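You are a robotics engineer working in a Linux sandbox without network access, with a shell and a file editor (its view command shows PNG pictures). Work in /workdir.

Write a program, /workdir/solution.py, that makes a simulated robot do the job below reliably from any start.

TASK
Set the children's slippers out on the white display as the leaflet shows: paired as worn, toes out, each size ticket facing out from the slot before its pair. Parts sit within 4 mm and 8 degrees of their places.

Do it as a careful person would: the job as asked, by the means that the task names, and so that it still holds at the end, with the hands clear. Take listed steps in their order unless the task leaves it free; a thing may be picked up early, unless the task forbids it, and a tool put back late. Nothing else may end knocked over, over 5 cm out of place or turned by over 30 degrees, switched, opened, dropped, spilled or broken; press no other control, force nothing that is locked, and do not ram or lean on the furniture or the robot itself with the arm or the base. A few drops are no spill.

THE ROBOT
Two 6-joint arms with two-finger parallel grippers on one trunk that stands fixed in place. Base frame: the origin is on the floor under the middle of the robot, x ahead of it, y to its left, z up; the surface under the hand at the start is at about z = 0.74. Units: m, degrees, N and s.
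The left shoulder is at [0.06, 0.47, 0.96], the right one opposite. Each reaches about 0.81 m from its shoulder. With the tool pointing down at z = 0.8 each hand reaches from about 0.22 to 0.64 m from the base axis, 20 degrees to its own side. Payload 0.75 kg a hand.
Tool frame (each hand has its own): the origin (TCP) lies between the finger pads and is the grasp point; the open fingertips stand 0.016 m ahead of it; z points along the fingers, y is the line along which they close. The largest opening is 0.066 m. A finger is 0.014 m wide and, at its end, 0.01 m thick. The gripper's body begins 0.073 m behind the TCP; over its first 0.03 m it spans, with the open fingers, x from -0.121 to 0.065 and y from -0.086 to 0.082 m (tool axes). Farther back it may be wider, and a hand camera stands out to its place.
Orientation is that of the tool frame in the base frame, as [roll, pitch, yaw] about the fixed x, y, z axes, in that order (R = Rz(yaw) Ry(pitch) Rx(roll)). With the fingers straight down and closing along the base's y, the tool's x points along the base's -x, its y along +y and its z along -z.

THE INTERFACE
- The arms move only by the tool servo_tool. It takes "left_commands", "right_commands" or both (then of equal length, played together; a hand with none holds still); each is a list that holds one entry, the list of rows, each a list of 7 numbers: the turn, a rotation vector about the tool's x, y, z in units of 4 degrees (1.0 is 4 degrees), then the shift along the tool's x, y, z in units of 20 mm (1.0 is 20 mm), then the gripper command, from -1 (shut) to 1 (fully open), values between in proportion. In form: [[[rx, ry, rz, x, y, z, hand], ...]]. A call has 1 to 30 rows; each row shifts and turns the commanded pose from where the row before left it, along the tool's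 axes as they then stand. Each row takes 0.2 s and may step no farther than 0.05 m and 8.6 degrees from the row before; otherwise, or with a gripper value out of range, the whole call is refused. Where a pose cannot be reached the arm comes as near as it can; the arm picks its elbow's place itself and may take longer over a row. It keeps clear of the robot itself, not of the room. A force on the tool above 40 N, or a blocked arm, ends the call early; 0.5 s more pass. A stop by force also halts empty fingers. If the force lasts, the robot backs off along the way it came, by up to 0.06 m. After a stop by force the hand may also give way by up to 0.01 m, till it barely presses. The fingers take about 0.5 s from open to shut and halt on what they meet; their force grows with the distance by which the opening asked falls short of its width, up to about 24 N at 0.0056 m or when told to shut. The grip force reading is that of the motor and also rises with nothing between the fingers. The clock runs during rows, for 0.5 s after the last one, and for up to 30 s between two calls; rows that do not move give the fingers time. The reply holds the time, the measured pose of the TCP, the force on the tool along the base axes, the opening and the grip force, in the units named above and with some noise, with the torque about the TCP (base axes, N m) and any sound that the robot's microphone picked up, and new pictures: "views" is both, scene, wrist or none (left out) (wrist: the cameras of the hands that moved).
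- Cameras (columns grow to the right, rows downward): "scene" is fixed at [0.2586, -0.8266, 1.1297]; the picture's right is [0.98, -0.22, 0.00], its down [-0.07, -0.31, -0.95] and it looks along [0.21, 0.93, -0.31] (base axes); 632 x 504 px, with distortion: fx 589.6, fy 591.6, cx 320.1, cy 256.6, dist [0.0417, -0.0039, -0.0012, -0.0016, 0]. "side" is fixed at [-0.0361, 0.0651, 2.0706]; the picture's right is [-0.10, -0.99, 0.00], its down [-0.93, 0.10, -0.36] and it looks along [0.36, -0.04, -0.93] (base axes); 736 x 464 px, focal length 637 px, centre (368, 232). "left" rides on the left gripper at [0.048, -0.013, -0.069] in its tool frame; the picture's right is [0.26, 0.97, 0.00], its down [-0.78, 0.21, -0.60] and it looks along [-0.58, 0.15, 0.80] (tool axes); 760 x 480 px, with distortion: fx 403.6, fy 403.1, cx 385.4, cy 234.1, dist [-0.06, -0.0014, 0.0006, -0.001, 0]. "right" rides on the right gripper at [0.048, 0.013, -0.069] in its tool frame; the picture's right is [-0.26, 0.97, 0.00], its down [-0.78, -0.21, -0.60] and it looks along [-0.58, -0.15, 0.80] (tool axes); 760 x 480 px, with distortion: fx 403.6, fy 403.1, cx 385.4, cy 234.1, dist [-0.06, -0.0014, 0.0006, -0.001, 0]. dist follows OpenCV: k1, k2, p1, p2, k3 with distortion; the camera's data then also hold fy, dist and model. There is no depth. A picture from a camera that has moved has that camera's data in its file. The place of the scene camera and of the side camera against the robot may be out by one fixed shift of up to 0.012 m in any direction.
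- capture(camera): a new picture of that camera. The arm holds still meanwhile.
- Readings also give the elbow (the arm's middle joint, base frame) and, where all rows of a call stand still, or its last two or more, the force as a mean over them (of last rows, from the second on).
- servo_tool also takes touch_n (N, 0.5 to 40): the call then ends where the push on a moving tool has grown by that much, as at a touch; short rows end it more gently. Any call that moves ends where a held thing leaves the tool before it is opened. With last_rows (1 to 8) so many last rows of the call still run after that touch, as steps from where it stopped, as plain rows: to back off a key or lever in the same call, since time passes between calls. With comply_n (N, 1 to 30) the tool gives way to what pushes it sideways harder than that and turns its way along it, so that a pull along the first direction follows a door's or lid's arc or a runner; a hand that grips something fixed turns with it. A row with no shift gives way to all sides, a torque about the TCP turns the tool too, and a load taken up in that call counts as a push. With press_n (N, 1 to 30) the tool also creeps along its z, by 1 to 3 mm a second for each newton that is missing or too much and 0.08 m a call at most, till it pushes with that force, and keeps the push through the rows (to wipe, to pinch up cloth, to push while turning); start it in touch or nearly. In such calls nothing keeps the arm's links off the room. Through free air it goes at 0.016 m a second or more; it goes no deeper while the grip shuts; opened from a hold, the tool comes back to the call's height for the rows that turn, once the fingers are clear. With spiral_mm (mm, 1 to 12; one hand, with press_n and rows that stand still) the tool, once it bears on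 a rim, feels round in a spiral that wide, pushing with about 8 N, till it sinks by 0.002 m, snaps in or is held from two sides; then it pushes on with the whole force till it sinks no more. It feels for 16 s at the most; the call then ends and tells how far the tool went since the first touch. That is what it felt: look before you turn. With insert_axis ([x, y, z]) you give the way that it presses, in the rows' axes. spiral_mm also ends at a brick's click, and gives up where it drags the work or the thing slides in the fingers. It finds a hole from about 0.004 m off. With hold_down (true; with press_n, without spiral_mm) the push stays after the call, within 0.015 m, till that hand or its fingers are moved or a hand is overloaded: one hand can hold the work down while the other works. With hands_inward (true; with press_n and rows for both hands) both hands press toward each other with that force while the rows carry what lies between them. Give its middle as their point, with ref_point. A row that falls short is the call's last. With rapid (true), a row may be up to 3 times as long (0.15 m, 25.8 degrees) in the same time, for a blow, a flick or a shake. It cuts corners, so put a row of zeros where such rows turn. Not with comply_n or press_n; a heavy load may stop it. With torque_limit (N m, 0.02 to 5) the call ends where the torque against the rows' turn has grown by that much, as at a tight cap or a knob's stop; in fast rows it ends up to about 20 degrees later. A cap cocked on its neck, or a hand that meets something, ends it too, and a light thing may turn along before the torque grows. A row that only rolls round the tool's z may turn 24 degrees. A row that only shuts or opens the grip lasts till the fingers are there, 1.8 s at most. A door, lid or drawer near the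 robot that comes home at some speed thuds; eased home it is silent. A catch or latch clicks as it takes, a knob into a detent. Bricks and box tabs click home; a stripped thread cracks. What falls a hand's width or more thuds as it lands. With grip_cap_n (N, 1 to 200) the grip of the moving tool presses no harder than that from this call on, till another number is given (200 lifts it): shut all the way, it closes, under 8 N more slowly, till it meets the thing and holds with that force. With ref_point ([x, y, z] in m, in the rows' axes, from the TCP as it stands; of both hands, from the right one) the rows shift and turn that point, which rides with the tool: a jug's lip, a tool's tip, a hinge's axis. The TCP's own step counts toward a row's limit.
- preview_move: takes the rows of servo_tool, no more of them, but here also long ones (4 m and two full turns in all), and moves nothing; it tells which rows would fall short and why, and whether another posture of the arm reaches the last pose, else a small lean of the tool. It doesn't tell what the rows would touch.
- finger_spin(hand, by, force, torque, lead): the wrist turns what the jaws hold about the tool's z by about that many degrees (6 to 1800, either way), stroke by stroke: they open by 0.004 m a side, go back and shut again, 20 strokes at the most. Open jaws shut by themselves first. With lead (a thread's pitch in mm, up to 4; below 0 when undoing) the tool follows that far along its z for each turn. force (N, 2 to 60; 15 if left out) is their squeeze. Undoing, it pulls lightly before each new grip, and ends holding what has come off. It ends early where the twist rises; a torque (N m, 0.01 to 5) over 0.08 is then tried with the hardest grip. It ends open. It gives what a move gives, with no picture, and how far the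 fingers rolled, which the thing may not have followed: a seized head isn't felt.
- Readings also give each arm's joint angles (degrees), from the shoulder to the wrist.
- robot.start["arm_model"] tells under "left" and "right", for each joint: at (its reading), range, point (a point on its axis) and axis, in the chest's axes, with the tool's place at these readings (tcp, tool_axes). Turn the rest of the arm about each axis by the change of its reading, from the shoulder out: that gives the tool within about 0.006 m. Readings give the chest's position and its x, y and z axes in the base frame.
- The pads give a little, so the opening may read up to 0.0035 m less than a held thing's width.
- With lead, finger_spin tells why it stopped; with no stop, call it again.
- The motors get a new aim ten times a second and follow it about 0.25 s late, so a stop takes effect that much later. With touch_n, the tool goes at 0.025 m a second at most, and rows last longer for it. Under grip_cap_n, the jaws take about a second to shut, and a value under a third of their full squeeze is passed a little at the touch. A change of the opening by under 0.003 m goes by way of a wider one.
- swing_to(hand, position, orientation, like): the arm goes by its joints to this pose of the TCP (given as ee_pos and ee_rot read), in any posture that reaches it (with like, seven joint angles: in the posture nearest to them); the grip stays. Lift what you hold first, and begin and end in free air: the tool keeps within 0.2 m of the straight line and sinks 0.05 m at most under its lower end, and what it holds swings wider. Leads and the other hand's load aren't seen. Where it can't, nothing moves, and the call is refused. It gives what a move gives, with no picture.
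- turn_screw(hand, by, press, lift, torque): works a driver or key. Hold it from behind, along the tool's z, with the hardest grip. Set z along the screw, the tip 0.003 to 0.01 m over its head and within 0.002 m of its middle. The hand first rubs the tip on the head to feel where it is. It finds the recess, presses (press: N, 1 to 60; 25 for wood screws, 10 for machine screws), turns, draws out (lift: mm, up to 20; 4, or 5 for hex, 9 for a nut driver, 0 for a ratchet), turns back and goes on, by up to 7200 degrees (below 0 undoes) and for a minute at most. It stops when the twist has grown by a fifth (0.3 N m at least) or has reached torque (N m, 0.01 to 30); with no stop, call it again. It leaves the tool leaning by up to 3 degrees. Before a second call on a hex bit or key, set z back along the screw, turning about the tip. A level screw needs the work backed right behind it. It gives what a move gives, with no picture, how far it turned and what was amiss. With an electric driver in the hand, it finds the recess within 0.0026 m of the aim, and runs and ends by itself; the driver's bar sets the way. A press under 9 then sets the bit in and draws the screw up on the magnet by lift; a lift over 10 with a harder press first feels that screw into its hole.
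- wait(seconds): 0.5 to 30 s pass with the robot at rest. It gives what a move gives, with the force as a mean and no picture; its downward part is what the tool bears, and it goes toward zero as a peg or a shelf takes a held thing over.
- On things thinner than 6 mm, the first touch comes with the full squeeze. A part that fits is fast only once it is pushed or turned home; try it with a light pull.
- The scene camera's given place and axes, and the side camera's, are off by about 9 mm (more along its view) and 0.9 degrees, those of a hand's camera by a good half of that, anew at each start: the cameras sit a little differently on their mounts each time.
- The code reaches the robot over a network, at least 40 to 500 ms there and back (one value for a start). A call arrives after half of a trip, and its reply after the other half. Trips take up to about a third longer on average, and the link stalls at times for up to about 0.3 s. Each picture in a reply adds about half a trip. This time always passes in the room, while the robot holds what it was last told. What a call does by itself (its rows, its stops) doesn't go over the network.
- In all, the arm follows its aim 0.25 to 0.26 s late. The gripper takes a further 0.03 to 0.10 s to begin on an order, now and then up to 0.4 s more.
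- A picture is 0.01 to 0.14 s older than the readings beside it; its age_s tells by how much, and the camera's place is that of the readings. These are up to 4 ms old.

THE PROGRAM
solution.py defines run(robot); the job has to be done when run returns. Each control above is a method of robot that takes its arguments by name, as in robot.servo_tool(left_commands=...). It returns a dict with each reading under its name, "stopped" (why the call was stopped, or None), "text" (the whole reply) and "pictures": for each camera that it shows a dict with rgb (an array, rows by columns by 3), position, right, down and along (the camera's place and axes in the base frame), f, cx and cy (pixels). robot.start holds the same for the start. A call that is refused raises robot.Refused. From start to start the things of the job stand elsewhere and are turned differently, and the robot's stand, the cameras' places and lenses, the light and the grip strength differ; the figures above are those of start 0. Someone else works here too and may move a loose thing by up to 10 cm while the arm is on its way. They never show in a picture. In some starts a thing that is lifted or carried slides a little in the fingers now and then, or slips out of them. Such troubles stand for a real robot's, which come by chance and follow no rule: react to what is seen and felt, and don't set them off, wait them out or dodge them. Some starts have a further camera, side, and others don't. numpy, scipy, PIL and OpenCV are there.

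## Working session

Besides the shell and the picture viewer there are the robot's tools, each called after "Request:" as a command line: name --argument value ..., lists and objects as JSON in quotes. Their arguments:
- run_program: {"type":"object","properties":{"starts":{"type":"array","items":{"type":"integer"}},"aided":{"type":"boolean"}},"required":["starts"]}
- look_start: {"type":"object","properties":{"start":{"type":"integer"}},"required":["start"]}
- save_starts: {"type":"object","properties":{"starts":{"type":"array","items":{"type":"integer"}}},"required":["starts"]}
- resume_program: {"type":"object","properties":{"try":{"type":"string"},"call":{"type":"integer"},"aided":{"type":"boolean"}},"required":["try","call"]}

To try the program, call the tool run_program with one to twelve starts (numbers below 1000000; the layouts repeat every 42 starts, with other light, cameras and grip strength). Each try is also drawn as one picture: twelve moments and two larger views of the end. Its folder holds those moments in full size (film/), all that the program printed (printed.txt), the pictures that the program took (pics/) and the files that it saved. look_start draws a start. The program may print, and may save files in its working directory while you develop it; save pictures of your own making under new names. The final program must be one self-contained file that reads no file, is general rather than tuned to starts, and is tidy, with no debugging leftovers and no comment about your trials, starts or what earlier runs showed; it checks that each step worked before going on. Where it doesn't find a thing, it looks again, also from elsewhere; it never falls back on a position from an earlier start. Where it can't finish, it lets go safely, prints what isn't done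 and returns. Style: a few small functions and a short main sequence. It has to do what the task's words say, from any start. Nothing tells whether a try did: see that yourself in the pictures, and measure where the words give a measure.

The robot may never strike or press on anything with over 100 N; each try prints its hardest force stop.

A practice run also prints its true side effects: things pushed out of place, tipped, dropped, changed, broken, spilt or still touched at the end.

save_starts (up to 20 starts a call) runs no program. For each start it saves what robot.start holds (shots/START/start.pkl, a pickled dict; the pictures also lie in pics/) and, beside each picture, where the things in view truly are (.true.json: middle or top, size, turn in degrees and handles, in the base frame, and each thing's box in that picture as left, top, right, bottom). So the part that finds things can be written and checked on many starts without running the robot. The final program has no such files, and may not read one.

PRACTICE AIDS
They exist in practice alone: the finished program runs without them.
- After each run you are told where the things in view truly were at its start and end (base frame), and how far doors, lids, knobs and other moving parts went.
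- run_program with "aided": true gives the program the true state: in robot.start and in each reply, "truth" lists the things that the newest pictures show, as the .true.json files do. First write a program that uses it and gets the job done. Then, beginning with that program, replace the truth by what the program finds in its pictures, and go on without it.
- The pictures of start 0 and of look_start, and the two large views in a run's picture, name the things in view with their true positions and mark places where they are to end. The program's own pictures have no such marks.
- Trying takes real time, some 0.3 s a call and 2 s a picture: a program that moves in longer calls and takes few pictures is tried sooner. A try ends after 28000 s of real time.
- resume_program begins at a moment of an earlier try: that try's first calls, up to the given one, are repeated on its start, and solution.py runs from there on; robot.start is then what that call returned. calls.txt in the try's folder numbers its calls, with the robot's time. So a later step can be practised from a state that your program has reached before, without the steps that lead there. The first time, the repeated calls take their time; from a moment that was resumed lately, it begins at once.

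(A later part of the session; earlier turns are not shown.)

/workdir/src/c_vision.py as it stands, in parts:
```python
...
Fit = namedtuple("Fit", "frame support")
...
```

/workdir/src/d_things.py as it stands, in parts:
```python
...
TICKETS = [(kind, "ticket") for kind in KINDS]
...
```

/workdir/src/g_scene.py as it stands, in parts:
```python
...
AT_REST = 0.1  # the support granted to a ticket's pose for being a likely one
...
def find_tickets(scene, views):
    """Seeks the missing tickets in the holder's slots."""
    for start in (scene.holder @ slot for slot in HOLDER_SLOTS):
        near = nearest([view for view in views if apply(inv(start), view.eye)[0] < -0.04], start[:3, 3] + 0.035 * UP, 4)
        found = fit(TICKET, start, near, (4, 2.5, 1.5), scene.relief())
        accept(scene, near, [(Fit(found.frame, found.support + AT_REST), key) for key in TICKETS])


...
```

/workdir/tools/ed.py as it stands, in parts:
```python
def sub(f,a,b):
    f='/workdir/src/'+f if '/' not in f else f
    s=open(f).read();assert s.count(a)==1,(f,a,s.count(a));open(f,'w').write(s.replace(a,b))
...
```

```bash
cd /workdir; cat mk.sh dev2.py x3.py; cat tools/dv.py tools/stat.py tools/ed.py; ls runs; df -h . | tail -1; ls /tmp/t*.py
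```

```text
#!/bin/bash
cd /workdir; cat src/[a-y]_*.py dev2.py "$@" > solution.py; python3 -c "import ast;ast.parse(open('solution.py').read())"; python3 -m pyflakes solution.py 2>/dev/null | head


# ======== dev wrapper
import pickle, time, os, glob, traceback, inspect as _insp
class _Log:
    def append(s,r):
        s.k=getattr(s,'k',0)+1
        with open('logs_%02d.pkl'%(s.k//25),'ab') as f: pickle.dump(r,f)
LOG=_Log();MOVES=[];STATES=[];CTX={}
def fmt(e): return np.round(np.r_[e[:3]*1e3,np.degrees(e[3:])],1).tolist()
def sk(k): return k[0][:2]+k[1][0].upper()
def note(*a):
    r=CTX['robot'];open('notes.txt','a').write('%d %.0f '%(r.n,r.last['time_s'])+' '.join(map(str,a))+'\n')
class Spy:
    def __init__(s,robot,n=0): s.robot=robot;s.start=s.last=robot.start;s.Refused=robot.Refused;s.n=n;LOG.append(dict(s.start,tag='start'));s.k=0
    def servo_tool(s,**k): s.n+=1;s.last=s.robot.servo_tool(**k);return s.last
    def swing_to(s,**k): s.n+=1;s.last=s.robot.swing_to(**k);return s.last
    def wait(s,**k): s.n+=1;s.last=s.robot.wait(**k);return s.last
    def capture(s,**k):
        s.n+=1;r=s.robot.capture(**k);st=[f.function for f in _insp.stack(0)[1:8]]
        tag=next((f for f in st if f not in('take_shot','look','look_at','<listcomp>')),'')
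        LOG.append(dict(s.last,pictures=r['pictures'],truth=r.get('truth'),tag=tag,n=s.n,key=CTX.get('key')));return r
def save(): pickle.dump(MOVES,open('moves.pkl','wb'));pickle.dump(STATES,open('states.pkl','wb'))
_follow=Arm.follow
def follow(self,tools,rest=0,**o):
    a=self.aim;r=_follow(self,tools,rest,**o)
    MOVES.append(dict(side=self.side,n=self.robot.n,aim=self.aim,before=a,way=list(tools),reading=self.reading(),q=self.joints(),tool=self.tool,lead=self.lead.copy(),force=self.read('ft_force'),width=self.read('grip_width'),stopped=self.reply['stopped'],t=self.reply['time_s'],text=self.reply['text']))
    return r
Arm.follow=follow
def snap(scene,arms):
    STATES.append(pickle.loads(pickle.dumps(dict(n=arms[0].robot.n,scene=scene.__dict__,arms=[{k:({x:y for x,y in v.items() if x!='pictures'} if k=='reply' else v) for k,v in a.__dict__.items() if k not in('robot','other')} for a in arms]))))
_advance,_carry,_inspect,_look_for,_let_go=advance,carry,inspect,look_for,let_go
def advance(scene,arms,keys):
    snap(scene,arms);CTX['scene']=scene
    if len(STATES)==1: pickle.dump(([a.errors for a in arms],[a.white for a in arms],scene.__dict__),open('state.pkl','wb'));note(len(scene.things),'things')
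    return _advance(scene,arms,keys)
def carry(scene,key,leg):
    z=leg.hold.frame[:3,2];CTX['key']=key
    note('carry',sk(key),leg.arm.side,'%d/%d'%(round(np.degrees(np.arcsin(-z[0]))),round(np.degrees(np.arctan2(z[1],-z[2])))),scene.things[key][:3,3].round(3),'->',leg.place[:3,3].round(3));_carry(scene,key,leg)
def inspect(scene,arms,key):
    b=scene.things[key];CTX['key']=key;_inspect(scene,arms,key)
    note('  seen',sk(key),'change',fmt(offset(b,scene.things[key])),*(['ERR',fmt(offset(scene.goal(key),scene.things[key])),scene.in_place(key)] if norm(offset(scene.goal(key),scene.things[key])[:3])<.02 else []))
def look_for(scene,arms,key):
    CTX['key']=key;note('look_for',sk(key));_look_for(scene,arms,key);f=scene.things[key];note('  found',f[:3,3].round(3),'tilt %.0f'%np.degrees(np.arccos(min(1,f[2,2]))))
_gauge=gauge_ticket
def gauge_ticket(scene,arm):
    h=arm.held;f=_gauge(scene,arm);m=moved(scene.goal(arm.load),.014*UP)
    note('    gauge slip',fmt(offset(arm.tool@h,arm.tool@arm.held)),*(['mouth',fmt(offset(m,f))] if norm(offset(m,f)[:3])<.03 else []),(arm.reply['stopped'] or '')[30:70]);return f
_Trouble=Trouble.__init__
def _ti(s,m): note('TROUBLE',m);_Trouble(s,m)
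Trouble.__init__=_ti
def restore(robot,run,n):
    best=None
    for d in glob.glob(f'/workdir/runs/{run}_*/'):
        if not os.path.exists(d+'states.pkl'): continue
        for st in pickle.load(open(d+'states.pkl','rb')):
            gap=sum(np.abs(np.subtract(a['reply'][a['side']+'_joint angles'],robot.start[a['side']+'_joint angles'])).max() for a in st['arms'])+.01*abs(max(a['reply']['time_s'] for a in st['arms'])-robot.start['time_s'])
            if best is None or gap<best[0]: best=gap,st,d
    gap,st,d=best;spy=CTX['robot']=Spy(robot,st['n']);scene=Scene();scene.__dict__.update(st['scene']);arms=[]
    for k in SLIPPERS: scene.patterns.setdefault(k,np.zeros(VAMPS[k].size))
    for a in st['arms']:
        arm=Arm.__new__(Arm);arm.adrift=False;arm.__dict__.update(a);arm.robot=spy;arms.append(arm)
    arms[0].other,arms[1].other=arms[1],arms[0];note('restored',d,st['n'],'gap %.2f'%gap);open('from.txt','w').write(d)
    return spy,scene,arms
_run=run
def run(robot):
    CTX['robot']=Spy(robot)
    try: _run(CTX['robot'])
    except SystemExit: pass
    except Exception: traceback.print_exc()
    finally: save()


import json
def drop_at(scene,arms,key,mode,h,tip=0,yaw=0):
    cost,legs=plan(scene,arms,key);inspect(scene,[legs[0].arm],key);cost,legs=plan(scene,arms,key);leg=legs[0];arm=leg.arm
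    take(scene,key,leg)
    if mode=='lift':
        arm.slide(raised(arm,arm.goal,h))
    elif mode=='table':
        p=scene.holder[:3,3];bring_over(scene,arm,pose([p[0]+h[0],p[1]+h[1],.74+h[2]],leg.place[:3,:3]),0)
    elif mode=='tray':
        bring_over(scene,arm,pose(apply(scene.tray,h),leg.place[:3,:3]),0)
    elif mode=='disp':
        go_along_tray(scene,arm,scene.goal(('grey','ticket')));bring_over(scene,arm,scene.goal(('grey','ticket'))@pose(h),0)
    if tip or yaw: arm.slide(moved(arm.goal,np.r_[0,0,0,0,tip*DEG,yaw*DEG]))
    last=arm.tool@arm.held;arm.grip(.053);arm.load=None;scene.things[key]=last;scene.lose(key);arm.grip(.066)
    arm.slide(raised(arm,arm.goal,.04));CTX['key']=key;note('dropped',sk(key),mode,h,last[:3,3].round(3));snap(scene,arms)
    for i,spot in enumerate(last[:3,3]*[1,1,0]+grid((-.04,.04),(-.04,.04),[.76])[[0,2,3,1]]):
        look_at(arms,scene.relief(),pose(spot,turn(2,.8*i-1.2)),(-1,0,1.8),.27)
def run(robot):
    spy,scene,arms=restore(robot,'025',0)
    try:
        for kind,a in zip(('purple','grey','pink','black'),json.load(open('/workdir/drops.json'))):
            try: drop_at(scene,arms,(kind,'ticket'),*a)
            except Trouble as t:
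                print(t)
                for a in arms: let_go(scene,a)
    except Exception: traceback.print_exc()
    finally: save()
import sys,glob,pickle,time,os;sys.path.insert(0,'/workdir/tools')
for f in sorted(glob.glob('/workdir/src/[a-y]_*.py')): exec(compile(open(f).read(),f,'exec'))
exec(open('/workdir/dev0.py').read())
from mont import mont
from tr import truth,start
def gam(im,g=.65): return (255*(im/255.)**g).astype(np.uint8)
def log(run):
    if os.path.exists(rdir(run)+'log.pkl'): return pickle.load(open(rdir(run)+'log.pkl','rb'))
    return list(records(run))
def records(run):
    for n in sorted(glob.glob(rdir(run)+'logs*.pkl')):
        f=open(n,'rb')
        while f.peek(1): yield pickle.load(f)
class Fake:
    def __init__(s,st): s.start=st
    def capture(s,camera): return s.r
def shots_of(L,st=None):
    R=Fake(L[0] if st is None else start(st));A={h:Arm(R,h) for h in SIDES};out=[]
    for r in L:
        h=next(iter(r['pictures']))
        if h not in A or r['tag']=='start': continue
        a=A[h];a.reply=R.r=r;out.append(take_shot(a));out[-1].picture['r']=r
    return list(A.values()),out
def dev(s):
    v=develop(s);v.r=s.picture['r'];v.tag=v.r['tag'];v.side=s.arm.side;v.shot=s;return v
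def replay(L,st=0,errors=ERR0):
    A,S=shots_of(L,st)
    for a in A: a.errors=errors[a.side]
    return [dev(s) for s in S]
def loadrun(run):
    L=log(run);A,S=shots_of(L);f=rdir(run)+'err.pkl'
    if not os.path.exists(f): calibrate(A,S[:26]);pickle.dump([a.errors for a in A],open(f,'wb'))
    for a,e in zip(A,pickle.load(open(f,'rb'))): a.errors=e
    T={}
    for r in L[:27]:
        for t in r.get('truth') or []: T[t['name']]=t
    return A,[dev(s) for s in S],T
def dots(im,v,P,c=(0,255,255),s=1,o=(0,0)):
    for u in v.project(P): cv2.circle(im,tuple(int(x) for x in np.round((u-o+.5)*s-.5)),0,c,-1)
def bgr(v): return gam(v.rgb[...,::-1]).copy()
def out(ims,cols,w=1520,name='a'): cv2.imwrite(f'/workdir/v/{name}.png',mont(ims,cols,w))
np.set_printoptions(precision=2,suppress=True,linewidth=160)
def rdir(run): return sorted(glob.glob(f'/workdir/runs/{run}*/'),key=len)[0]
U=np.r_[np.full(6,DEG),np.full(3,MM),np.full(3,DEG)]
R17=['017_start7','017_start40','017_start3','017_start36']
def loadstate(run):
    L=log(run);A,S=shots_of(L);e,w,d=pickle.load(open(rdir(run)+'state.pkl','rb'));sc=Scene();sc.__dict__.update(d)
    for a,x,y in zip(A,e,w): a.errors=x;a.white=y
    return A,S,sc
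def outline(im,v,shape,frame,relief=None,c=(0,255,255)):
    p,n,_=shape.edges(apply(inv(frame),v.eye));p=apply(frame,p)
    if relief is not None: p=p[relief.in_sight(p,v.eye)]
    dots(im,v,p,c)
def moves(run,a=0,b=9999):
    for m in pickle.load(open(rdir(run)+'moves.pkl','rb')):
        if a<=m['n']<=b: print(m['n'],m['side'][0],m['t'],len(m['way']),'goal',(m['way'][-1][:3,3]*1e3).round(1) if m['way'] else '-','err',(offset(m['way'][-1],m['tool'])/U[6:]).round(1) if m['way'] else (m['tool'][:3,3]*1e3).round(1),'lead',(m['lead']/DEG).round(1),'F',m['force'],m['width'],(m['stopped'] or '')[:60])
def timeline(run,tol=.0015):
    last={}
    for r in log(run):
        for t in r.get('truth') or []:
            n=t['name']
            if not('small' in n or 'ticket' in n or 'tray' in n): continue
            if n in last and (norm(np.subtract(t['centre'],last[n]['centre']))>tol or abs(t['yaw']-last[n]['yaw'])>1.5) and r['tag'] not in('held',): print(r.get('n'),r['tag'],n.replace('small ',''),last[n]['centre'],'->',t['centre'],t['yaw'],t.get('tilt'),'(seen',last[n]['n'],')')
            if r['tag'] not in('held',): last[n]=dict(t,n=r.get('n'))
def tkey(T,k): return next((t for t in T if k[0] in t['name'] and (k[1]+'-foot' in t['name'] and 'small' in t['name'] or k[1]=='ticket' and 'size ticket' in t['name'])),None)
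def tframe(t): return pose([*t['centre'][:2],t['foot_top_z'][0]],turn(2,np.radians(t['yaw']-90)))
def align(sc,T):
    K=[k for k in sc.things if tkey(T,k)];P=np.array([tframe(tkey(T,k))[:3,3] for k in K]);Q=np.array([sc.things[k][:3,3] for k in K]);ok=norm(Q-P-np.median(Q-P,0),axis=1)<.011
    R=Rotation.align_vectors(Q[ok]-Q[ok].mean(0),P[ok]-P[ok].mean(0))[0].as_matrix();X=pose(Q[ok].mean(0)-R@P[ok].mean(0),R)
    return X,{k[0][:2]+k[1][0].upper():round(float(e),1) for k,e in zip(K,norm(apply(X,P)-Q,axis=1)*1e3)}
def states(run): return pickle.load(open(rdir(run)+'states.pkl','rb'))
def state_at(run,n):
    st=[s for s in states(run) if s['n']<=n][-1];sc=Scene();sc.__dict__.update(st['scene']);A=[]
    for a in st['arms']:
        x=Arm.__new__(Arm);x.__dict__.update(a);A.append(x)
    A[0].other,A[1].other=A[1],A[0]
    return sc,A
def views_of(run,test=lambda r:True):
    A={a.side:a for a in state_at(run,99999)[1]}
    for r in records(run):
        if r['tag']=='start' or not test(r): continue
        a=A[next(iter(r['pictures']))];a.reply=r;s=Shot(a,dict(r['pictures'][a.side],r=r),a.joints(),a.read('grip_width'));yield dev(s)
def sk(k): return k[0][:2]+k[1][0].upper()
def rviews(run,test=lambda r:True,base=None):
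    src=base or open(rdir(run)+'from.txt').read().strip('/').split('/')[-1]
    A={a.side:a for a in state_at(src,99999)[1]}
    for r in records(run):
        if r['tag']=='start' or not test(r): continue
        a=A[next(iter(r['pictures']))];a.reply=r;s=Shot(a,dict(r['pictures'][a.side],r=r),a.joints(),a.read('grip_width'));yield dev(s)
def crop(v,p,r=90,s=2,im=None):
    u=v.project(np.array([p]))[0];im=bgr(v) if im is None else im
    return cv2.warpAffine(im,np.array([[s,0,s*(r-u[0])],[0,s,s*(r-u[1])]],float),(2*r*s,2*r*s))
def tdesc(f):
    m=(f@TICKET_MIDDLE)[:3,3];return '%s n%s up%s'%((m*1e3).round(0),(-f[:3,0]).round(2),f[:3,2].round(2))
def rstate(run,n):
    S=states(run);st=[s for s in S if s['n']<=n];st=st[-1] if st else S[0];sc=Scene();sc.__dict__.update(st['scene']);A=[]
    for a in st['arms']:
        x=Arm.__new__(Arm);x.__dict__.update(a);A.append(x)
    A[0].other,A[1].other=A[1],A[0]
    return sc,A

_mp=match_pattern
def match_pattern(scene,key,views): return _mp(scene,key,views) if key in scene.patterns else Fit(None,0)
import sys,glob,re,numpy as np
for d in sorted(sum((glob.glob(f'/workdir/runs/{r}_*/') for r in sys.argv[1:]),[])):
    L=open(d+'notes.txt').read().splitlines();print('==',d.split('/')[-2],L[-1].split()[:2]);pend={};last=None;out=[]
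    for l in L:
        w=l.split()
        if w[2]=='carry':
            last=w[3]+' '+w[4][0]+w[5];pend[w[3]]=last
        elif w[2]=='seen':
            v=[np.array(eval(x)) for x in re.findall(r'\[.*?\]',l)];k=w[3]
            if k[2]=='T':
                if k in pend and len(v)>1: out.append(f'{pend.pop(k)} z{v[1][2]:.1f} r{v[1][3]:.0f}')
                continue
            if k in pend:
                p=pend.pop(k)
                if len(v)>1: out.append(f'{p} ({v[1][0]:.1f},{v[1][1]:.1f},{v[1][5]:.0f})')
            elif len(v)>1 and np.hypot(*v[0][:2])>1.4: out.append(f'~{k}({v[0][0]:.1f},{v[0][1]:.1f})')
        elif w[2]=='TROUBLE': out.append('!'+w[0]+' '+' '.join(w[3:])[:90].replace('the ','').replace('arm was stopped: stopped in ',''))
    print(' | '.join(out))
def sub(f,a,b):
    f='/workdir/src/'+f if '/' not in f else f
    s=open(f).read();assert s.count(a)==1,(f,a,s.count(a));open(f,'w').write(s.replace(a,b))
def span(f,a,z,b):
    f='/workdir/src/'+f if '/' not in f else f
    s=open(f).read();i=s.index(a);j=s.index(z,i) if z else len(s);open(f,'w').write(s[:i]+b+s[j:])
004_start2
005_start0
006_start0
007_start0
008_start0
009_start0
010_start0
010_start7
011_start0
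012_start0
013_start0
014_start0
015_start0
016_start0
017_start3
017_start36
017_start40
017_start7
018_start0
018_start15
018_start21
018_start7
019_start11
019_start32
020_start11
020_start21
021_start0
021_start17
022_start0
022_start11
022_start17
022_start21
022_start32
022_start36
023_start0
024_start0
025_start11
025_start15
025_start27
025_start36
025_start40
025_start7
026_start15
027_start15
028_start1
028_start18
028_start21
028_start23
028_start24
028_start6
/dev/vda        252G  3.9G   78G   5% /
/tmp/t.py
/tmp/t1.py
/tmp/t10.py
/tmp/t11.py
/tmp/t12.py
/tmp/t13.py
/tmp/t2.py
/tmp/t3.py
/tmp/t4.py
/tmp/t5.py
/tmp/t6.py
/tmp/t7.py
/tmp/t8.py
/tmp/t9.py
```

```bash
cd /workdir; python3 - <<'E'
import sys;sys.path.insert(0,'tools')
from ed import *
sub('g_scene.py',"Fit(found.frame, found.support + AT_REST), key) for key in TICKETS","Fit(found.frame, found.support + 2 * AT_REST), key) for key in TICKETS")
E
./mk.sh; cat /tmp/t1.py; timeout 500 python3 /tmp/t1.py 028_start6 2>&1 | tail -20; cp -r src src_bak5
```

```text
exec(open('/workdir/tools/dv.py').read())
run=sys.argv[1]
V=list(rviews(run,lambda r:r['tag']=='drop_at'));ims=[]
for i in range(0,len(V),4):
    vs=V[i:i+4];key=vs[0].r['key'];sc,A=rstate(run,vs[0].r['n']);t=next((tkey(v.r['truth'],key) for v in vs if tkey(v.r['truth'],key)),None)
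    for k in list(sc.lost):
        if k!=key and k not in sc.things: sc.things[k]=pose([.1,.8,.74])
    t0=time.time();G=ticket_guesses(sc,vs,key[0]);t1=time.time()
    print(key,t and (t['centre'],t['yaw'],t['tilt']),'guess',tdesc(G[0]),'%.1fs'%(t1-t0))
    _acc=accept
    def accept(scene,views,fits):
        if fits and fits[0][1]==key: print('   fits',[(round(f.support,2),int(norm((f.frame@TICKET_MIDDLE)[:3,3]-t['centre'])*1e3)) for f,k in fits])
        _acc(scene,views,fits)
    find_things(sc,vs);accept=_acc
    f=sc.things.get(key);print('   ->',f is not None and tdesc(f),'%.1fs'%(time.time()-t1),'lost:',[sk(k) for k in SHAPES if k not in sc.things])
    for v in vs:
        im=bgr(v)
        if f is not None: outline(im,v,TICKET,f)
        ims.append(crop(v,t['centre'],70,2,im))
    if f is not None and len(sys.argv)>2:
        t1=time.time();c,legs=plan(sc,A,key);print('   plan %.1f %.0fs'%(c,time.time()-t1))
        for l in legs: print('      ',l.arm.side,l.hold.firm,l.hold.width,'z',l.hold.frame[:3,2].round(2),'->',tdesc(l.place))
out(ims,4,1120,'drop_'+run[:3])
Traceback (most recent call last):
  File "/tmp/t1.py", line 3, in <module>
    V=list(rviews(run,lambda r:r['tag']=='drop_at'));ims=[]
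  File "<string>", line 85, in rviews
FileNotFoundError: [Errno 2] No such file or directory: '/workdir/runs/028_start6/from.txt'
```

```bash
cd /workdir; cat /tmp/t13.py; timeout 550 python3 /tmp/t13.py 6 23 2>&1 | tail -20
```

```text
exec(open('/workdir/tools/dv.py').read())
for s in map(int,sys.argv[1:]):
    run='028_start%d'%s;sc,A=rstate(run,0);V=list(views_of(run,lambda r:r['tag']=='survey'));o=[]
    for k in TICKETS: sc.things.pop(k)
    _a=accept
    def accept(scene,views,fits): o.append(round(float(fits[0][0].support),2));_a(scene,views,fits)
    find_tickets(sc,V);accept=_a;print(s,o,len(sc.things))
6 [1.09, 1.12, 0.82, 0.91] 12
23 [1.08, 1.05, 0.91, 1.06] 12
```

Request:
run_program --starts '[6,36,41,29,12,5]' --aided true

```text
start 6: the program ran to its end; ended at 1576 s after 719 calls; force stops 0; side effects: none; picture: runs/029_start6/film.png
truly, at the start (base frame, m): small right-foot pink mule middle [0.387, 0.167, 0.765], turned -95.0 degrees; small left-foot pink mule middle [0.385, -0.124, 0.765], turned 96.0 degrees; pink size ticket middle [0.647, -0.461, 0.767], turned -92.0 degrees; small right-foot purple rabbit slipper middle [0.384, -0.317, 0.768], turned 85.0 degrees; small left-foot purple rabbit slipper middle [0.386, -0.026, 0.768], turned -86.0 degrees; purple size ticket middle [0.575, -0.459, 0.767], turned -92.0 degrees; small right-foot black cat slipper middle [0.385, -0.221, 0.769], turned -93.0 degrees; small left-foot black cat slipper middle [0.388, 0.264, 0.77], turned 94.0 degrees; black size ticket middle [0.683, -0.463, 0.767], turned -92.0 degrees; small right-foot grey bear slipper middle [0.387, 0.071, 0.773], turned 88.0 degrees; small left-foot grey bear slipper middle [0.383, -0.414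, 0.773], turned -88.0 degrees; grey size ticket middle [0.611, -0.46, 0.767], turned -92.0 degrees; long carton tray middle [0.386, -0.075, 0.753], turned -90.0 degrees; red-dot baby slipper middle [0.36, 0.375, 0.756], turned -87.0 degrees
truly, at the end (base frame, m): small right-foot pink mule middle [0.604, 0.248, 0.791], turned -96.0 degrees; small left-foot pink mule middle [0.603, 0.174, 0.791], turned -84.0 degrees; pink size ticket middle [0.506, 0.212, 0.765], turned -90.0 degrees; small right-foot purple rabbit slipper middle [0.604, 0.091, 0.794], turned -94.0 degrees; small left-foot purple rabbit slipper middle [0.604, 0.018, 0.794], turned -87.0 degrees; purple size ticket middle [0.506, 0.054, 0.765], turned -90.0 degrees; small right-foot black cat slipper middle [0.606, -0.065, 0.795], turned -93.0 degrees; small left-foot black cat slipper middle [0.605, -0.141, 0.796], turned -87.0 degrees; black size ticket middle [0.507, -0.104, 0.765], turned -90.0 degrees; small right-foot grey bear slipper middle [0.606, -0.225, 0.799], turned -92.0 degrees; small left-foot grey bear slipper middle [0.606, -0.299, 0.799], turned -87.0 degrees; grey size ticket middle [0.506, -0.262, 0.765], turned -90.0 degrees; pink gift box right front ear middle [0.312, 0.533, 0.741], turned to -0.0 degrees (shut 90.0, open 0.0); pink gift box front wall middle [0.311, 0.665, 0.741], turned to 0.0 degrees (shut 90.0, open 0.0); pink gift box right outer wall middle [0.403, 0.526, 0.741], turned to 0.0 degrees (shut 90.0, open 0.0); pink gift box right wall top middle [0.403, 0.492, 0.741], turned to 0.0 degrees (shut 90.0, open 0.0)
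truly, parts that move: pink gift box right front ear turns from 90 (shut) to 0 (open) degrees: -0 at the start, -0 to -0 on the way, -0 at the end; pink gift box right outer wall turns from 90 (shut) to 0 (open) degrees: 0 at the start, 0 to 0 on the way, 0 at the end; pink gift box right wall top turns from 90 (shut) to 0 (open) degrees: 0 at the start, 0 to 0 on the way, 0 at the end; pink gift box front wall turns from 90 (shut) to 0 (open) degrees: 0 at the start, 0 to 0 on the way, 0 at the end; pink gift box right inner wall turns from 90 (shut) to 0 (open) degrees: 0 at the start, 0 to 0 on the way, 0 at the end; pink gift box right back ear turns from 90 (shut) to 0 (open) degrees: 0 at the start, 0 to 0 on the way, 0 at the end; pink gift box right lid wing turns from 90 (shut) to 0 (open) degrees: 0 at the start, 0 to 0 on the way, 0 at the end
All slippers and tickets are in place.

start 36: the program ran to its end; ended at 2256 s after 969 calls; force stops 0; side effects: none; picture: runs/029_start36/film.png
truly, at the start (base frame, m): small right-foot pink mule middle [0.441, 0.249, 0.765], turned -97.0 degrees; small left-foot pink mule middle [0.452, -0.037, 0.765], turned 98.0 degrees; pink size ticket middle [0.732, -0.343, 0.767], turned -95.0 degrees; small right-foot purple rabbit slipper middle [0.426, -0.236, 0.768], turned 83.0 degrees; small left-foot purple rabbit slipper middle [0.435, 0.055, 0.768], turned -88.0 degrees; purple size ticket middle [0.661, -0.337, 0.767], turned -95.0 degrees; small right-foot black cat slipper middle [0.429, -0.139, 0.769], turned -95.0 degrees; small left-foot black cat slipper middle [0.444, 0.346, 0.77], turned 92.0 degrees; black size ticket middle [0.768, -0.346, 0.767], turned -95.0 degrees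; small right-foot grey bear slipper middle [0.438, 0.152, 0.773], turned 86.0 degrees; small left-foot grey bear slipper middle [0.423, -0.333, 0.773], turned -90.0 degrees; grey size ticket middle [0.697, -0.34, 0.767], turned -95.0 degrees; green scent jar middle [0.45, -0.64, 0.77], turned -91.0 degrees; tester base middle [0.53, -0.82, 0.754], turned -90.0 degrees; yellow scent jar middle [0.545, -0.64, 0.77], turned -80.0 degrees; yellow scent wick middle [0.46, -0.55, 0.762], turned 90.0 degrees
truly, at the end (base frame, m): small right-foot pink mule middle [0.656, 0.348, 0.791], turned -96.0 degrees; small left-foot pink mule middle [0.657, 0.274, 0.791], turned -85.0 degrees; pink size ticket middle [0.557, 0.312, 0.765], turned -90.0 degrees; small right-foot purple rabbit slipper middle [0.656, 0.19, 0.794], turned -93.0 degrees; small left-foot purple rabbit slipper middle [0.656, 0.116, 0.794], turned -87.0 degrees; purple size ticket middle [0.556, 0.154, 0.765], turned -90.0 degrees; small right-foot black cat slipper middle [0.657, 0.031, 0.795], turned -93.0 degrees; small left-foot black cat slipper middle [0.655, -0.039, 0.796], turned -87.0 degrees; black size ticket middle [0.556, -0.004, 0.765], turned -89.0 degrees; small right-foot grey bear slipper middle [0.655, -0.124, 0.799], turned -91.0 degrees; small left-foot grey bear slipper middle [0.657, -0.198, 0.799], turned -88.0 degrees; grey size ticket middle [0.556, -0.162, 0.765], turned -90.0 degrees; pink gift box right front ear middle [0.362, 0.633, 0.741], turned to -0.0 degrees (shut 90.0, open 0.0); red-dot baby slipper middle [0.41, 0.475, 0.756], turned -87.0 degrees; yellow scent wick middle [0.46, -0.55, 0.762], turned 90.0 degrees; green scent jar middle [0.45, -0.64, 0.77], turned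 -91.0 degrees
truly, parts that move: pink gift box right front ear turns from 90 (shut) to 0 (open) degrees: -0 at the start, -0 to -0 on the way, -0 at the end; pink gift box right inner wall turns from 90 (shut) to 0 (open) degrees: 0 at the start, 0 to 0 on the way, 0 at the end; pink gift box right wall top turns from 90 (shut) to 0 (open) degrees: 0 at the start, 0 to 0 on the way, 0 at the end; pink gift box right outer wall turns from 90 (shut) to 0 (open) degrees: 0 at the start, 0 to 0 on the way, 0 at the end; pink gift box right back ear turns from 90 (shut) to 0 (open) degrees: 0 at the start, 0 to 0 on the way, 0 at the end; pink gift box right lid wing turns from 90 (shut) to 0 (open) degrees: 0 at the start, 0 to 0 on the way, 0 at the end
All slippers and tickets are in place.

start 41: the program ran to its end; ended at 1326 s after 724 calls; force stops 0; side effects: none; picture: runs/029_start41/film.png
truly, at the start (base frame, m): small right-foot pink mule middle [0.374, 0.312, 0.765], turned -96.0 degrees; small left-foot pink mule middle [0.369, 0.021, 0.765], turned 95.0 degrees; pink size ticket middle [0.618, -0.315, 0.767], turned -94.0 degrees; small right-foot purple rabbit slipper middle [0.366, -0.172, 0.768], turned 84.0 degrees; small left-foot purple rabbit slipper middle [0.371, 0.118, 0.768], turned -87.0 degrees; purple size ticket middle [0.546, -0.311, 0.767], turned -94.0 degrees; small right-foot black cat slipper middle [0.367, -0.076, 0.769], turned -94.0 degrees; small left-foot black cat slipper middle [0.376, 0.409, 0.77], turned 93.0 degrees; black size ticket middle [0.654, -0.317, 0.767], turned -94.0 degrees; small right-foot grey bear slipper middle [0.372, 0.216, 0.773], turned 87.0 degrees; small left-foot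 grey bear slipper middle [0.364, -0.269, 0.773], turned -89.0 degrees; grey size ticket middle [0.582, -0.313, 0.767], turned -94.0 degrees; long carton tray middle [0.37, 0.07, 0.753], turned -91.0 degrees; ticket holder middle [0.6, -0.314, 0.75], turned -94.0 degrees; red-dot baby slipper middle [0.36, 0.525, 0.756], turned -87.0 degrees
truly, at the end (base frame, m): small right-foot pink mule middle [0.604, 0.398, 0.791], turned -95.0 degrees; small left-foot pink mule middle [0.605, 0.325, 0.791], turned -85.0 degrees; pink size ticket middle [0.506, 0.362, 0.765], turned -90.0 degrees; small right-foot purple rabbit slipper middle [0.606, 0.241, 0.794], turned -94.0 degrees; small left-foot purple rabbit slipper middle [0.607, 0.166, 0.794], turned -86.0 degrees; purple size ticket middle [0.506, 0.204, 0.765], turned -90.0 degrees; small right-foot black cat slipper middle [0.605, 0.082, 0.795], turned -92.0 degrees; small left-foot black cat slipper middle [0.605, 0.006, 0.796], turned -87.0 degrees; black size ticket middle [0.507, 0.046, 0.765], turned -90.0 degrees; small right-foot grey bear slipper middle [0.604, -0.075, 0.799], turned -92.0 degrees; small left-foot grey bear slipper middle [0.604, -0.151, 0.799], turned -89.0 degrees; grey size ticket middle [0.506, -0.112, 0.765], turned -90.0 degrees; red-dot baby slipper middle [0.36, 0.525, 0.756], turned -87.0 degrees; green scent jar middle [0.4, -0.59, 0.77], turned -91.0 degrees; yellow scent wick middle [0.41, -0.5, 0.762], turned 90.0 degrees; pink gift box right inner wall middle [0.403, 0.609, 0.741], turned to 0.0 degrees (shut 90.0, open 0.0)
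truly, parts that move: pink gift box right inner wall turns from 90 (shut) to 0 (open) degrees: 0 at the start, 0 to 0 on the way, 0 at the end; pink gift box right front ear turns from 90 (shut) to 0 (open) degrees: -0 at the start, -0 to -0 on the way, -0 at the end; pink gift box right wall top turns from 90 (shut) to 0 (open) degrees: 0 at the start, 0 to 0 on the way, 0 at the end; pink gift box right outer wall turns from 90 (shut) to 0 (open) degrees: 0 at the start, 0 to 0 on the way, 0 at the end
All slippers and tickets are in place.

start 29: the program ran to its end; ended at 2767 s after 1294 calls; force stops 0; side effects: none; picture: runs/029_start29/film.png
truly, at the start (base frame, m): small right-foot pink mule middle [0.382, 0.207, 0.765], turned -95.0 degrees; small left-foot pink mule middle [0.38, -0.084, 0.765], turned 96.0 degrees; pink size ticket middle [0.652, -0.403, 0.767], turned -87.0 degrees; small right-foot purple rabbit slipper middle [0.379, -0.277, 0.768], turned 85.0 degrees; small left-foot purple rabbit slipper middle [0.381, 0.014, 0.768], turned -86.0 degrees; purple size ticket middle [0.58, -0.407, 0.767], turned -87.0 degrees; small right-foot black cat slipper middle [0.379, -0.181, 0.769], turned -93.0 degrees; small left-foot black cat slipper middle [0.383, 0.304, 0.77], turned 94.0 degrees; black size ticket middle [0.688, -0.401, 0.767], turned -87.0 degrees; small right-foot grey bear slipper middle [0.382, 0.111, 0.773], turned 88.0 degrees; small left-foot grey bear slipper middle [0.378, -0.374, 0.773], turned -88.0 degrees; grey size ticket middle [0.616, -0.405, 0.767], turned -87.0 degrees; long carton tray middle [0.381, -0.035, 0.753], turned -90.0 degrees; red-dot baby slipper middle [0.36, 0.425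, 0.756], turned -87.0 degrees; ticket holder middle [0.634, -0.404, 0.75], turned -87.0 degrees
truly, at the end (base frame, m): small right-foot pink mule middle [0.604, 0.298, 0.791], turned -96.0 degrees; small left-foot pink mule middle [0.604, 0.225, 0.791], turned -85.0 degrees; pink size ticket middle [0.652, -0.403, 0.767], turned -87.0 degrees; small right-foot purple rabbit slipper middle [0.604, 0.14, 0.794], turned -93.0 degrees; small left-foot purple rabbit slipper middle [0.606, 0.065, 0.794], turned -86.0 degrees; purple size ticket middle [0.58, -0.407, 0.767], turned -87.0 degrees; small right-foot black cat slipper middle [0.606, -0.016, 0.795], turned -92.0 degrees; small left-foot black cat slipper middle [0.605, -0.091, 0.796], turned -86.0 degrees; black size ticket middle [0.688, -0.401, 0.767], turned -87.0 degrees; small right-foot grey bear slipper middle [0.471, -0.031, 0.804], turned -89.0 degrees; small left-foot grey bear slipper middle [0.378, -0.374, 0.773], turned -88.0 degrees; grey size ticket middle [0.616, -0.405, 0.767], turned -87.0 degrees; pink gift box right front ear middle [0.312, 0.583, 0.741], turned to -0.0 degrees (shut 90.0, open 0.0); yellow scent wick middle [0.41, -0.6, 0.762], turned 90.0 degrees; red-dot baby slipper middle [0.36, 0.425, 0.756], turned -87.0 degrees; pink gift box right wall top middle [0.403, 0.542, 0.741], turned to 0.0 degrees (shut 90.0, open 0.0)
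truly, parts that move: pink gift box right front ear turns from 90 (shut) to 0 (open) degrees: -0 at the start, -0 to -0 on the way, -0 at the end; pink gift box right wall top turns from 90 (shut) to 0 (open) degrees: 0 at the start, 0 to 0 on the way, 0 at the end; pink gift box right inner wall turns from 90 (shut) to 0 (open) degrees: 0 at the start, 0 to 0 on the way, 0 at the end; pink gift box right outer wall turns from 90 (shut) to 0 (open) degrees: 0 at the start, 0 to 0 on the way, 0 at the end; pink gift box right back ear turns from 90 (shut) to 0 (open) degrees: 0 at the start, 0 to 0 on the way, 0 at the end; pink gift box right lid wing turns from 90 (shut) to 0 (open) degrees: 0 at the start, 0 to 0 on the way, 0 at the end
Setback: the left arm was stopped: stopped in row 8 (left hand): the held thing left the tool; the commanded pose is now the measured one.
Setback: the right arm was stopped: stopped in row 15 (right hand): the held thing left the tool; the commanded pose is now the measured one.
Setback: the right grey slipper is not where it was.
Setback: the right grey slipper is not where it was.
Setback: the right grey slipper is not where it was.
Setback: the right grey slipper is not where it was.
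Setback: the right grey slipper is not where it was.
Setback: the right grey slipper is not where it was.
Setback: the right grey slipper is not where it was.
Setback: the right grey slipper is not where it was.
Setback: the right grey slipper is not where it was.
Setback: the right grey slipper is not where it was.
Setback: the right grey slipper is not where it was.
Setback: the right grey slipper is not where it was.
Setback: the right grey slipper is not where it was.
Setback: the right grey slipper is not where it was.
Setback: the right grey slipper was not found.
Setback: the right grey slipper is not where it was.
Setback: the right grey slipper is not where it was.
Setback: the right grey slipper is not where it was.
Setback: the right grey slipper is not where it was.
Setback: the right grey slipper is not where it was.
Setback: the right grey slipper is not where it was.
Setback: the right grey slipper is not where it was.
Setback: the right grey slipper is not where it was.
Setback: the right grey slipper is not where it was.
Setback: the right grey slipper is not where it was.
Setback: the right grey slipper is not where it was.
Setback: the right grey slipper is not where it was.
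Setback: the right grey slipper is not where it was.
Setback: the right grey slipper is not where it was.
Setback: the right grey slipper is not where it was.
Setback: the right grey slipper is not where it was.
Not in place: right black slipper, right grey slipper, left grey slipper, pink ticket, purple ticket, black ticket, grey ticket

start 12: the program ran to its end; ended at 1677 s after 895 calls; force stops 0; side effects: none; picture: runs/029_start12/film.png
truly, at the start (base frame, m): small right-foot pink mule middle [0.396, 0.243, 0.765], turned -96.0 degrees; small left-foot pink mule middle [0.391, -0.048, 0.765], turned 95.0 degrees; pink size ticket middle [0.667, -0.349, 0.767], turned -118.0 degrees; small right-foot purple rabbit slipper middle [0.388, -0.241, 0.768], turned 84.0 degrees; small left-foot purple rabbit slipper middle [0.393, 0.05, 0.768], turned -87.0 degrees; purple size ticket middle [0.603, -0.315, 0.767], turned -118.0 degrees; small right-foot black cat slipper middle [0.39, -0.145, 0.769], turned -94.0 degrees; small left-foot black cat slipper middle [0.397, 0.34, 0.77], turned 93.0 degrees; black size ticket middle [0.699, -0.366, 0.767], turned -118.0 degrees; small right-foot grey bear slipper middle [0.394, 0.147, 0.773], turned 87.0 degrees; small left-foot grey bear slipper middle [0.387, -0.338, 0.773], turned -89.0 degrees; grey size ticket middle [0.635, -0.332, 0.767], turned -118.0 degrees; long carton tray middle [0.392, 0.001, 0.753], turned -91.0 degrees; green scent jar middle [0.4, -0.64, 0.77], turned -91.0 degrees; yellow scent jar middle [0.495, -0.64, 0.77], turned -80.0 degrees; yellow scent wick middle [0.41, -0.55, 0.762], turned 90.0 degrees
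truly, at the end (base frame, m): small right-foot pink mule middle [0.604, 0.349, 0.791], turned -96.0 degrees; small left-foot pink mule middle [0.605, 0.275, 0.791], turned -86.0 degrees; pink size ticket middle [0.506, 0.312, 0.765], turned -90.0 degrees; small right-foot purple rabbit slipper middle [0.606, 0.192, 0.794], turned -93.0 degrees; small left-foot purple rabbit slipper middle [0.606, 0.117, 0.794], turned -86.0 degrees; purple size ticket middle [0.507, 0.154, 0.765], turned -90.0 degrees; small right-foot black cat slipper middle [0.604, 0.033, 0.795], turned -93.0 degrees; small left-foot black cat slipper middle [0.604, -0.041, 0.796], turned -86.0 degrees; black size ticket middle [0.506, -0.004, 0.765], turned -90.0 degrees; small right-foot grey bear slipper middle [0.605, -0.125, 0.799], turned -92.0 degrees; small left-foot grey bear slipper middle [0.606, -0.199, 0.799], turned -87.0 degrees; grey size ticket middle [0.507, -0.162, 0.765], turned -90.0 degrees; yellow scent wick middle [0.41, -0.55, 0.762], turned 90.0 degrees; red-dot baby slipper middle [0.36, 0.475, 0.756], turned -87.0 degrees; green scent jar middle [0.4, -0.64, 0.77], turned -91.0 degrees; pink gift box right inner wall middle [0.403, 0.559, 0.741], turned to 0.0 degrees (shut 90.0, open 0.0)
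truly, parts that move: pink gift box right inner wall turns from 90 (shut) to 0 (open) degrees: 0 at the start, 0 to 0 on the way, 0 at the end; pink gift box right wall top turns from 90 (shut) to 0 (open) degrees: 0 at the start, 0 to 0 on the way, 0 at the end; pink gift box right back ear turns from 90 (shut) to 0 (open) degrees: 0 at the start, 0 to 0 on the way, 0 at the end; pink gift box right outer wall turns from 90 (shut) to 0 (open) degrees: 0 at the start, 0 to 0 on the way, 0 at the end; pink gift box right front ear turns from 90 (shut) to 0 (open) degrees: -0 at the start, -0 to -0 on the way, -0 at the end; pink gift box right lid wing turns from 90 (shut) to 0 (open) degrees: 0 at the start, 0 to 0 on the way, 0 at the end
Setback: the purple ticket is not where it was.
Setback: the purple ticket has turned too far in the fingers.
Setback: the purple ticket has turned too far in the fingers.
Setback: the left arm was stopped: stopped in row 12 (left hand): the held thing left the tool; the commanded pose is now the measured one.
All slippers and tickets are in place.

start 5: the program ran to its end; ended at 1649 s after 835 calls; force stops 0; side effects: none; picture: runs/029_start5/film.png
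truly, at the start (base frame, m): small right-foot pink mule middle [0.37, 0.216, 0.765], turned -93.0 degrees; small left-foot pink mule middle [0.378, -0.075, 0.765], turned 98.0 degrees; pink size ticket middle [0.65, -0.406, 0.767], turned -99.0 degrees; small right-foot purple rabbit slipper middle [0.383, -0.268, 0.768], turned 87.0 degrees; small left-foot purple rabbit slipper middle [0.376, 0.023, 0.768], turned -84.0 degrees; purple size ticket middle [0.579, -0.395, 0.767], turned -99.0 degrees; small right-foot black cat slipper middle [0.381, -0.172, 0.769], turned -91.0 degrees; small left-foot black cat slipper middle [0.368, 0.313, 0.77], turned 96.0 degrees; black size ticket middle [0.686, -0.412, 0.767], turned -99.0 degrees; small right-foot grey bear slipper middle [0.373, 0.12, 0.773], turned 90.0 degrees; small left-foot grey bear slipper middle [0.386, -0.365, 0.773], turned -86.0 degrees; grey size ticket middle [0.614, -0.401, 0.767], turned -99.0 degrees; long carton tray middle [0.377, -0.026, 0.753], turned -88.0 degrees; ticket holder middle [0.632, -0.403, 0.75], turned -99.0 degrees; red-dot baby slipper middle [0.36, 0.425, 0.756], turned -87.0 degrees
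truly, at the end (base frame, m): small right-foot pink mule middle [0.603, 0.3, 0.791], turned -95.0 degrees; small left-foot pink mule middle [0.604, 0.225, 0.791], turned -86.0 degrees; pink size ticket middle [0.507, 0.262, 0.765], turned -90.0 degrees; small right-foot purple rabbit slipper middle [0.605, 0.142, 0.794], turned -95.0 degrees; small left-foot purple rabbit slipper middle [0.606, 0.066, 0.794], turned -87.0 degrees; purple size ticket middle [0.507, 0.105, 0.765], turned -90.0 degrees; small right-foot black cat slipper middle [0.605, -0.015, 0.795], turned -92.0 degrees; small left-foot black cat slipper middle [0.604, -0.092, 0.796], turned -87.0 degrees; black size ticket middle [0.506, -0.054, 0.765], turned -90.0 degrees; small right-foot grey bear slipper middle [0.605, -0.175, 0.799], turned -92.0 degrees; small left-foot grey bear slipper middle [0.605, -0.248, 0.799], turned -89.0 degrees; grey size ticket middle [0.506, -0.212, 0.765], turned -90.0 degrees; pink gift box right front ear middle [0.312, 0.583, 0.741], turned to -0.0 degrees (shut 90.0, open 0.0); yellow scent wick middle [0.41, -0.6, 0.762], turned 90.0 degrees; red-dot baby slipper middle [0.36, 0.425, 0.756], turned -87.0 degrees; pink gift box right wall top middle [0.403, 0.542, 0.741], turned to 0.0 degrees (shut 90.0, open 0.0)
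truly, parts that move: pink gift box right front ear turns from 90 (shut) to 0 (open) degrees: -0 at the start, -0 to -0 on the way, -0 at the end; pink gift box right wall top turns from 90 (shut) to 0 (open) degrees: 0 at the start, 0 to 0 on the way, 0 at the end; pink gift box right inner wall turns from 90 (shut) to 0 (open) degrees: 0 at the start, 0 to 0 on the way, 0 at the end; pink gift box right outer wall turns from 90 (shut) to 0 (open) degrees: 0 at the start, 0 to 0 on the way, 0 at the end; pink gift box right back ear turns from 90 (shut) to 0 (open) degrees: 0 at the start, 0 to 0 on the way, 0 at the end; pink gift box right lid wing turns from 90 (shut) to 0 (open) degrees: 0 at the start, 0 to 0 on the way, 0 at the end
Setback: the fingers met something at the right black slipper.
Setback: the right black slipper is not where it was.
Setback: the pink ticket is not where it was.
Setback: the pink ticket was not found.
Setback: the pink ticket was not found.
Not in place: pink ticket
```

```bash
cd /workdir; python3 tools/stat.py 029 | cut -c1-1500; grep -n "" runs/029_start29/notes.txt | sed -n 25,70p | cut -c1-200
```

```text
== 029_start12 ['894', '1671']
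puL l24/0 (1.3,-0.1,1) | puR l12/0 (0.2,0.3,-0) | piL l0/-6 (-0.4,-0.6,-1) | piR l0/0 (-1.7,-0.0,-0) | blR l34/12 (-0.2,-0.2,0) | blL r34/-6 (0.1,0.4,0) | grR r24/0 (-0.1,-0.1,0) | grL r12/-6 (-0.2,0.5,1) | !456 purple ticket is not where it was | !487 purple ticket has turned too far in fingers | !550 purple ticket has turned too far in fingers | ~puR(-3.0,0.3) | !585 left row 12 (left hand): held thing left tool; the | ~puR(-3.2,0.7) | puT l-35/0 z0.1 r0 | grT r-25/0 z0.7 r-1 | piT l-35/0 z0.4 r0 | blT r-30/0 z-0.0 r-0 | ~piL(-1.9,-0.2)
== 029_start29 ['1292', '2758']
puL l34/6 (0.7,-1.4,1) | puR l12/6 (-1.1,-1.5,1) | piL l12/0 (-1.1,-0.5,-0) | piR l0/0 (-0.7,-0.8,-1) | blR r42/-12 (-0.2,0.4,1) | !271 left row 8 (left hand): held thing left tool;  | blL r24/-6 (-0.4,0.4,1) | !367 right row 15 (right hand): held thing left tool; t | !438 right grey slipper is not where it was | !453 right grey slipper is not where it was | !468 right grey slipper is not where it was | !484 right grey slipper is not where it was | !562 right grey slipper is not where it was | !635 right grey slipper is not where it was | !650 right grey slipper is not where it was | !722 right grey slipper is not where it was | !737 right grey slipper is not where it was | !809 right grey slipper is not where it was | !824 right grey slipper is not where it was | !843 right grey slipper is not where it was | !862 right grey slipper is not where it was | !877 right grey slipper is not where it was | !944 right grey slipper was not found | !960 right grey slipper is not where it was | !976 right grey slipper is not where it was | !992 right grey slipper is not where it was | !1008 right grey slipper is not where it was | !1024 right grey slipper is not where it was | !1074 right grey slipper is not where it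 was | !1093 right grey slipper is not where it was | !1108 right grey slipper is not where it was | !1180 right grey slipper is not where it was | !1196 right grey slipper is not where it was | !1212 right grey slipper is not where it was | !1228 right grey slipper is not w
== 029_start36 ['967', '2245']
puL l34/12 (2.3,-2.2,0) | puL l34/12 (0.9,-1.6,-0) | puR l24/0 (0.5,-0.7,-0) | piL l12/6 (1.8,-0.8,-0) | piR l12/0 (0.0,-0.1,-0) | ~puL(1.6,4.4) | blR l50/12 (-0.4,-2.8,-1) | blR l50/12 (2.3,-1.1,0) | blL r42/-18 (1.3,3.0,-0) | blL r42/-18 (0.6,2.0,-0) | ~puL(0.3,1.6) | puL l42/-6 (-0.0,0.0,0) | ~blR(1.0,-3.6) | ~puL(2.0,3.0) | blR l50/12 (2.7,-2.3,0) | puL l42/-6 (0.5,-0.4,-0) | grR r34/-6 (-0.4,-0.4,1) | grL r24/0 (1.4,1.6,1) | puT l-45/0 z0.0 r0 | grT r-25/0 z0.5 r0 | piT l-40/0 z-0.1 r-0 | blT r-45/0 z0.6 r-0
== 029_start41 ['722', '1316']
puL l12/6 (1.6,-0.8,0) | puR l12/0 (0.9,-0.1,-0) | piL l0/0 (-0.5,0.4,-0) | piR l0/0 (-1.0,-0.1,0) | blL l34/18 (1.9,-2.1,1) | blL l42/18 (0.4,-1.9,1) | grR r34/-6 (-0.9,-0.0,-0) | blR l24/6 (0.2,-0.9,1) | grL r12/-6 (-0.9,-0.9,0) | puT l-25/0 z0.4 r-0 | grT r-25/0 z0.4 r-0 | piT l-25/0 z0.5 r-0 | blT l-25/0 z0.5 r-0
== 029_start5 ['834', '1644']
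puL l34/6 (0.1,-0.6,-1) | puR l24/0 (-0.5,0.5,-1) | piL l12/0 (-1.7,-0.7,-1) | piR l0/0 (-1.2,0.3,-0) | !249 fingers met something at right black slipper | !254 right black slipper is not where it was | blR r42/-18 (-0.0,1.3,0) | blL r24/-6 (-0.9,-0.6,-0) | grR r12/-6 (-0.1,-1.8,-0) | grL r12/-12 (-0.1,1.3,-0) | puT l-30/0 z-0.1 r-0 | grT r-25/0 z0.7 r-0 | !593 pink ticket is not where it was | !659 pink ticket was not found | !725 pink ticket was not found | ~blR(-2.6,1.9) | blT r-25/0 z0.1 r0 | ~piR(-1.5,-0.4)
== 029_start6 ['718', '1571']
puL l42/12 (-0.1,-3.1,1) | puR l24/6 (-1.4,-0.6,-0) | puL r56/-6 (-0.6,0.9,-0) | piL l12/6 (-1.9,-0.3,-0) | piR l12/0 (-1.5,-0.8,-1) | blR r34/-6 (1.9,0.5,-0) | blL r24/0 (-0.5,-0.3,0) | grR r12/0 (0.9,-0.7,-0) | grL r0/-6 (-0.1,0.3,0) | puT l-40/0 z-1.0 r-0 | grT r-25/0 z0.6 r-0 | piT l-35/0 z0.1 r-0 | blT r-25/0 z0.2 r-0
25:265 595   seen blL change [-0.0, 0.2, -0.1, 0.0, 0.0, -0.0]
26:265 595 carry blL left 0/0 [0.384 0.306 0.745] -> [0.382 0.026 0.746]
27:271 609 TROUBLE the left arm was stopped: stopped in row 8 (left hand): the held thing left the tool; the commanded pose is now the measured one
28:272 610 look_for blL
29:285 629   found [0.389 0.283 0.745] tilt 0
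30:288 641   seen blL change [-0.1, 0.3, -0.1, 0.0, 0.0, -0.4]
31:288 641 carry blL left 0/0 [0.389 0.283 0.745] -> [0.383 0.026 0.746]
32:305 682   seen blL change [-0.7, -1.1, -0.1, -0.0, -0.0, 0.3]
33:305 682 carry blL right 24/-6 [0.382 0.025 0.746] -> [ 0.607 -0.09   0.773]
34:330 738   seen blR change [-0.0, 0.5, -0.1, 0.0, -0.0, 0.1] ERR [-0.2, 0.8, -0.2, -0.0, -0.0, 1.1] True
35:339 767   seen blL change [-0.4, 0.4, 0.0, -0.0, -0.0, 0.7] ERR [-0.4, 0.4, 0.0, -0.0, -0.0, 0.7] True
36:343 788   seen grR change [0.4, 0.3, -0.0, -0.0, 0.0, 0.2]
37:343 788 carry grR left 0/0 [0.383 0.112 0.746] -> [0.382 0.041 0.746]
38:360 829   seen grR change [-2.2, -1.5, -0.0, 0.0, 0.0, 0.8]
39:360 829 carry grR right 12/-6 [0.38  0.04  0.746] -> [ 0.607 -0.173  0.773]
40:367 846 TROUBLE the right arm was stopped: stopped in row 15 (right hand): the held thing left the tool; the commanded pose is now the measured one
41:368 847 look_for grR
42:433 970   found [ 0.485 -0.015  0.756] tilt 8
43:438 997 TROUBLE the right grey slipper is not where it was
44:438 997 look_for grR
45:450 1012   found [ 0.484 -0.027  0.742] tilt 0
46:453 1016 TROUBLE the right grey slipper is not where it was
47:453 1016 look_for grR
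48:465 1033   found [ 0.483 -0.028  0.742] tilt 0
49:468 1039 TROUBLE the right grey slipper is not where it was
50:469 1042 look_for grR
51:481 1058   found [ 0.483 -0.028  0.742] tilt 0
52:484 1065 TROUBLE the right grey slipper is not where it was
53:484 1065 look_for grR
54:551 1214   found [ 0.495 -0.023  0.765] tilt 7
55:559 1250   seen blR change [-0.7, -0.1, -0.1, -0.0, 0.0, -0.2] ERR [0.4, 0.8, 0.1, -0.0, 0.0, 0.7] True
56:562 1255 TROUBLE the right grey slipper is not where it was
57:562 1255 look_for grR
58:630 1402   found [ 0.488 -0.014  0.755] tilt 16
59:635 1429 TROUBLE the right grey slipper is not where it was
60:635 1429 look_for grR
61:647 1445   found [ 0.484 -0.027  0.746] tilt 0
62:650 1450 TROUBLE the right grey slipper is not where it was
63:650 1450 look_for grR
64:717 1598   found [ 0.48  -0.016  0.746] tilt 0
65:722 1626 TROUBLE the right grey slipper is not where it was
66:722 1626 look_for grR
67:734 1641   found [ 0.484 -0.027  0.742] tilt 0
68:737 1647 TROUBLE the right grey slipper is not where it was
69:737 1647 look_for grR
70:804 1794   found [ 0.493 -0.028  0.758] tilt 17
```

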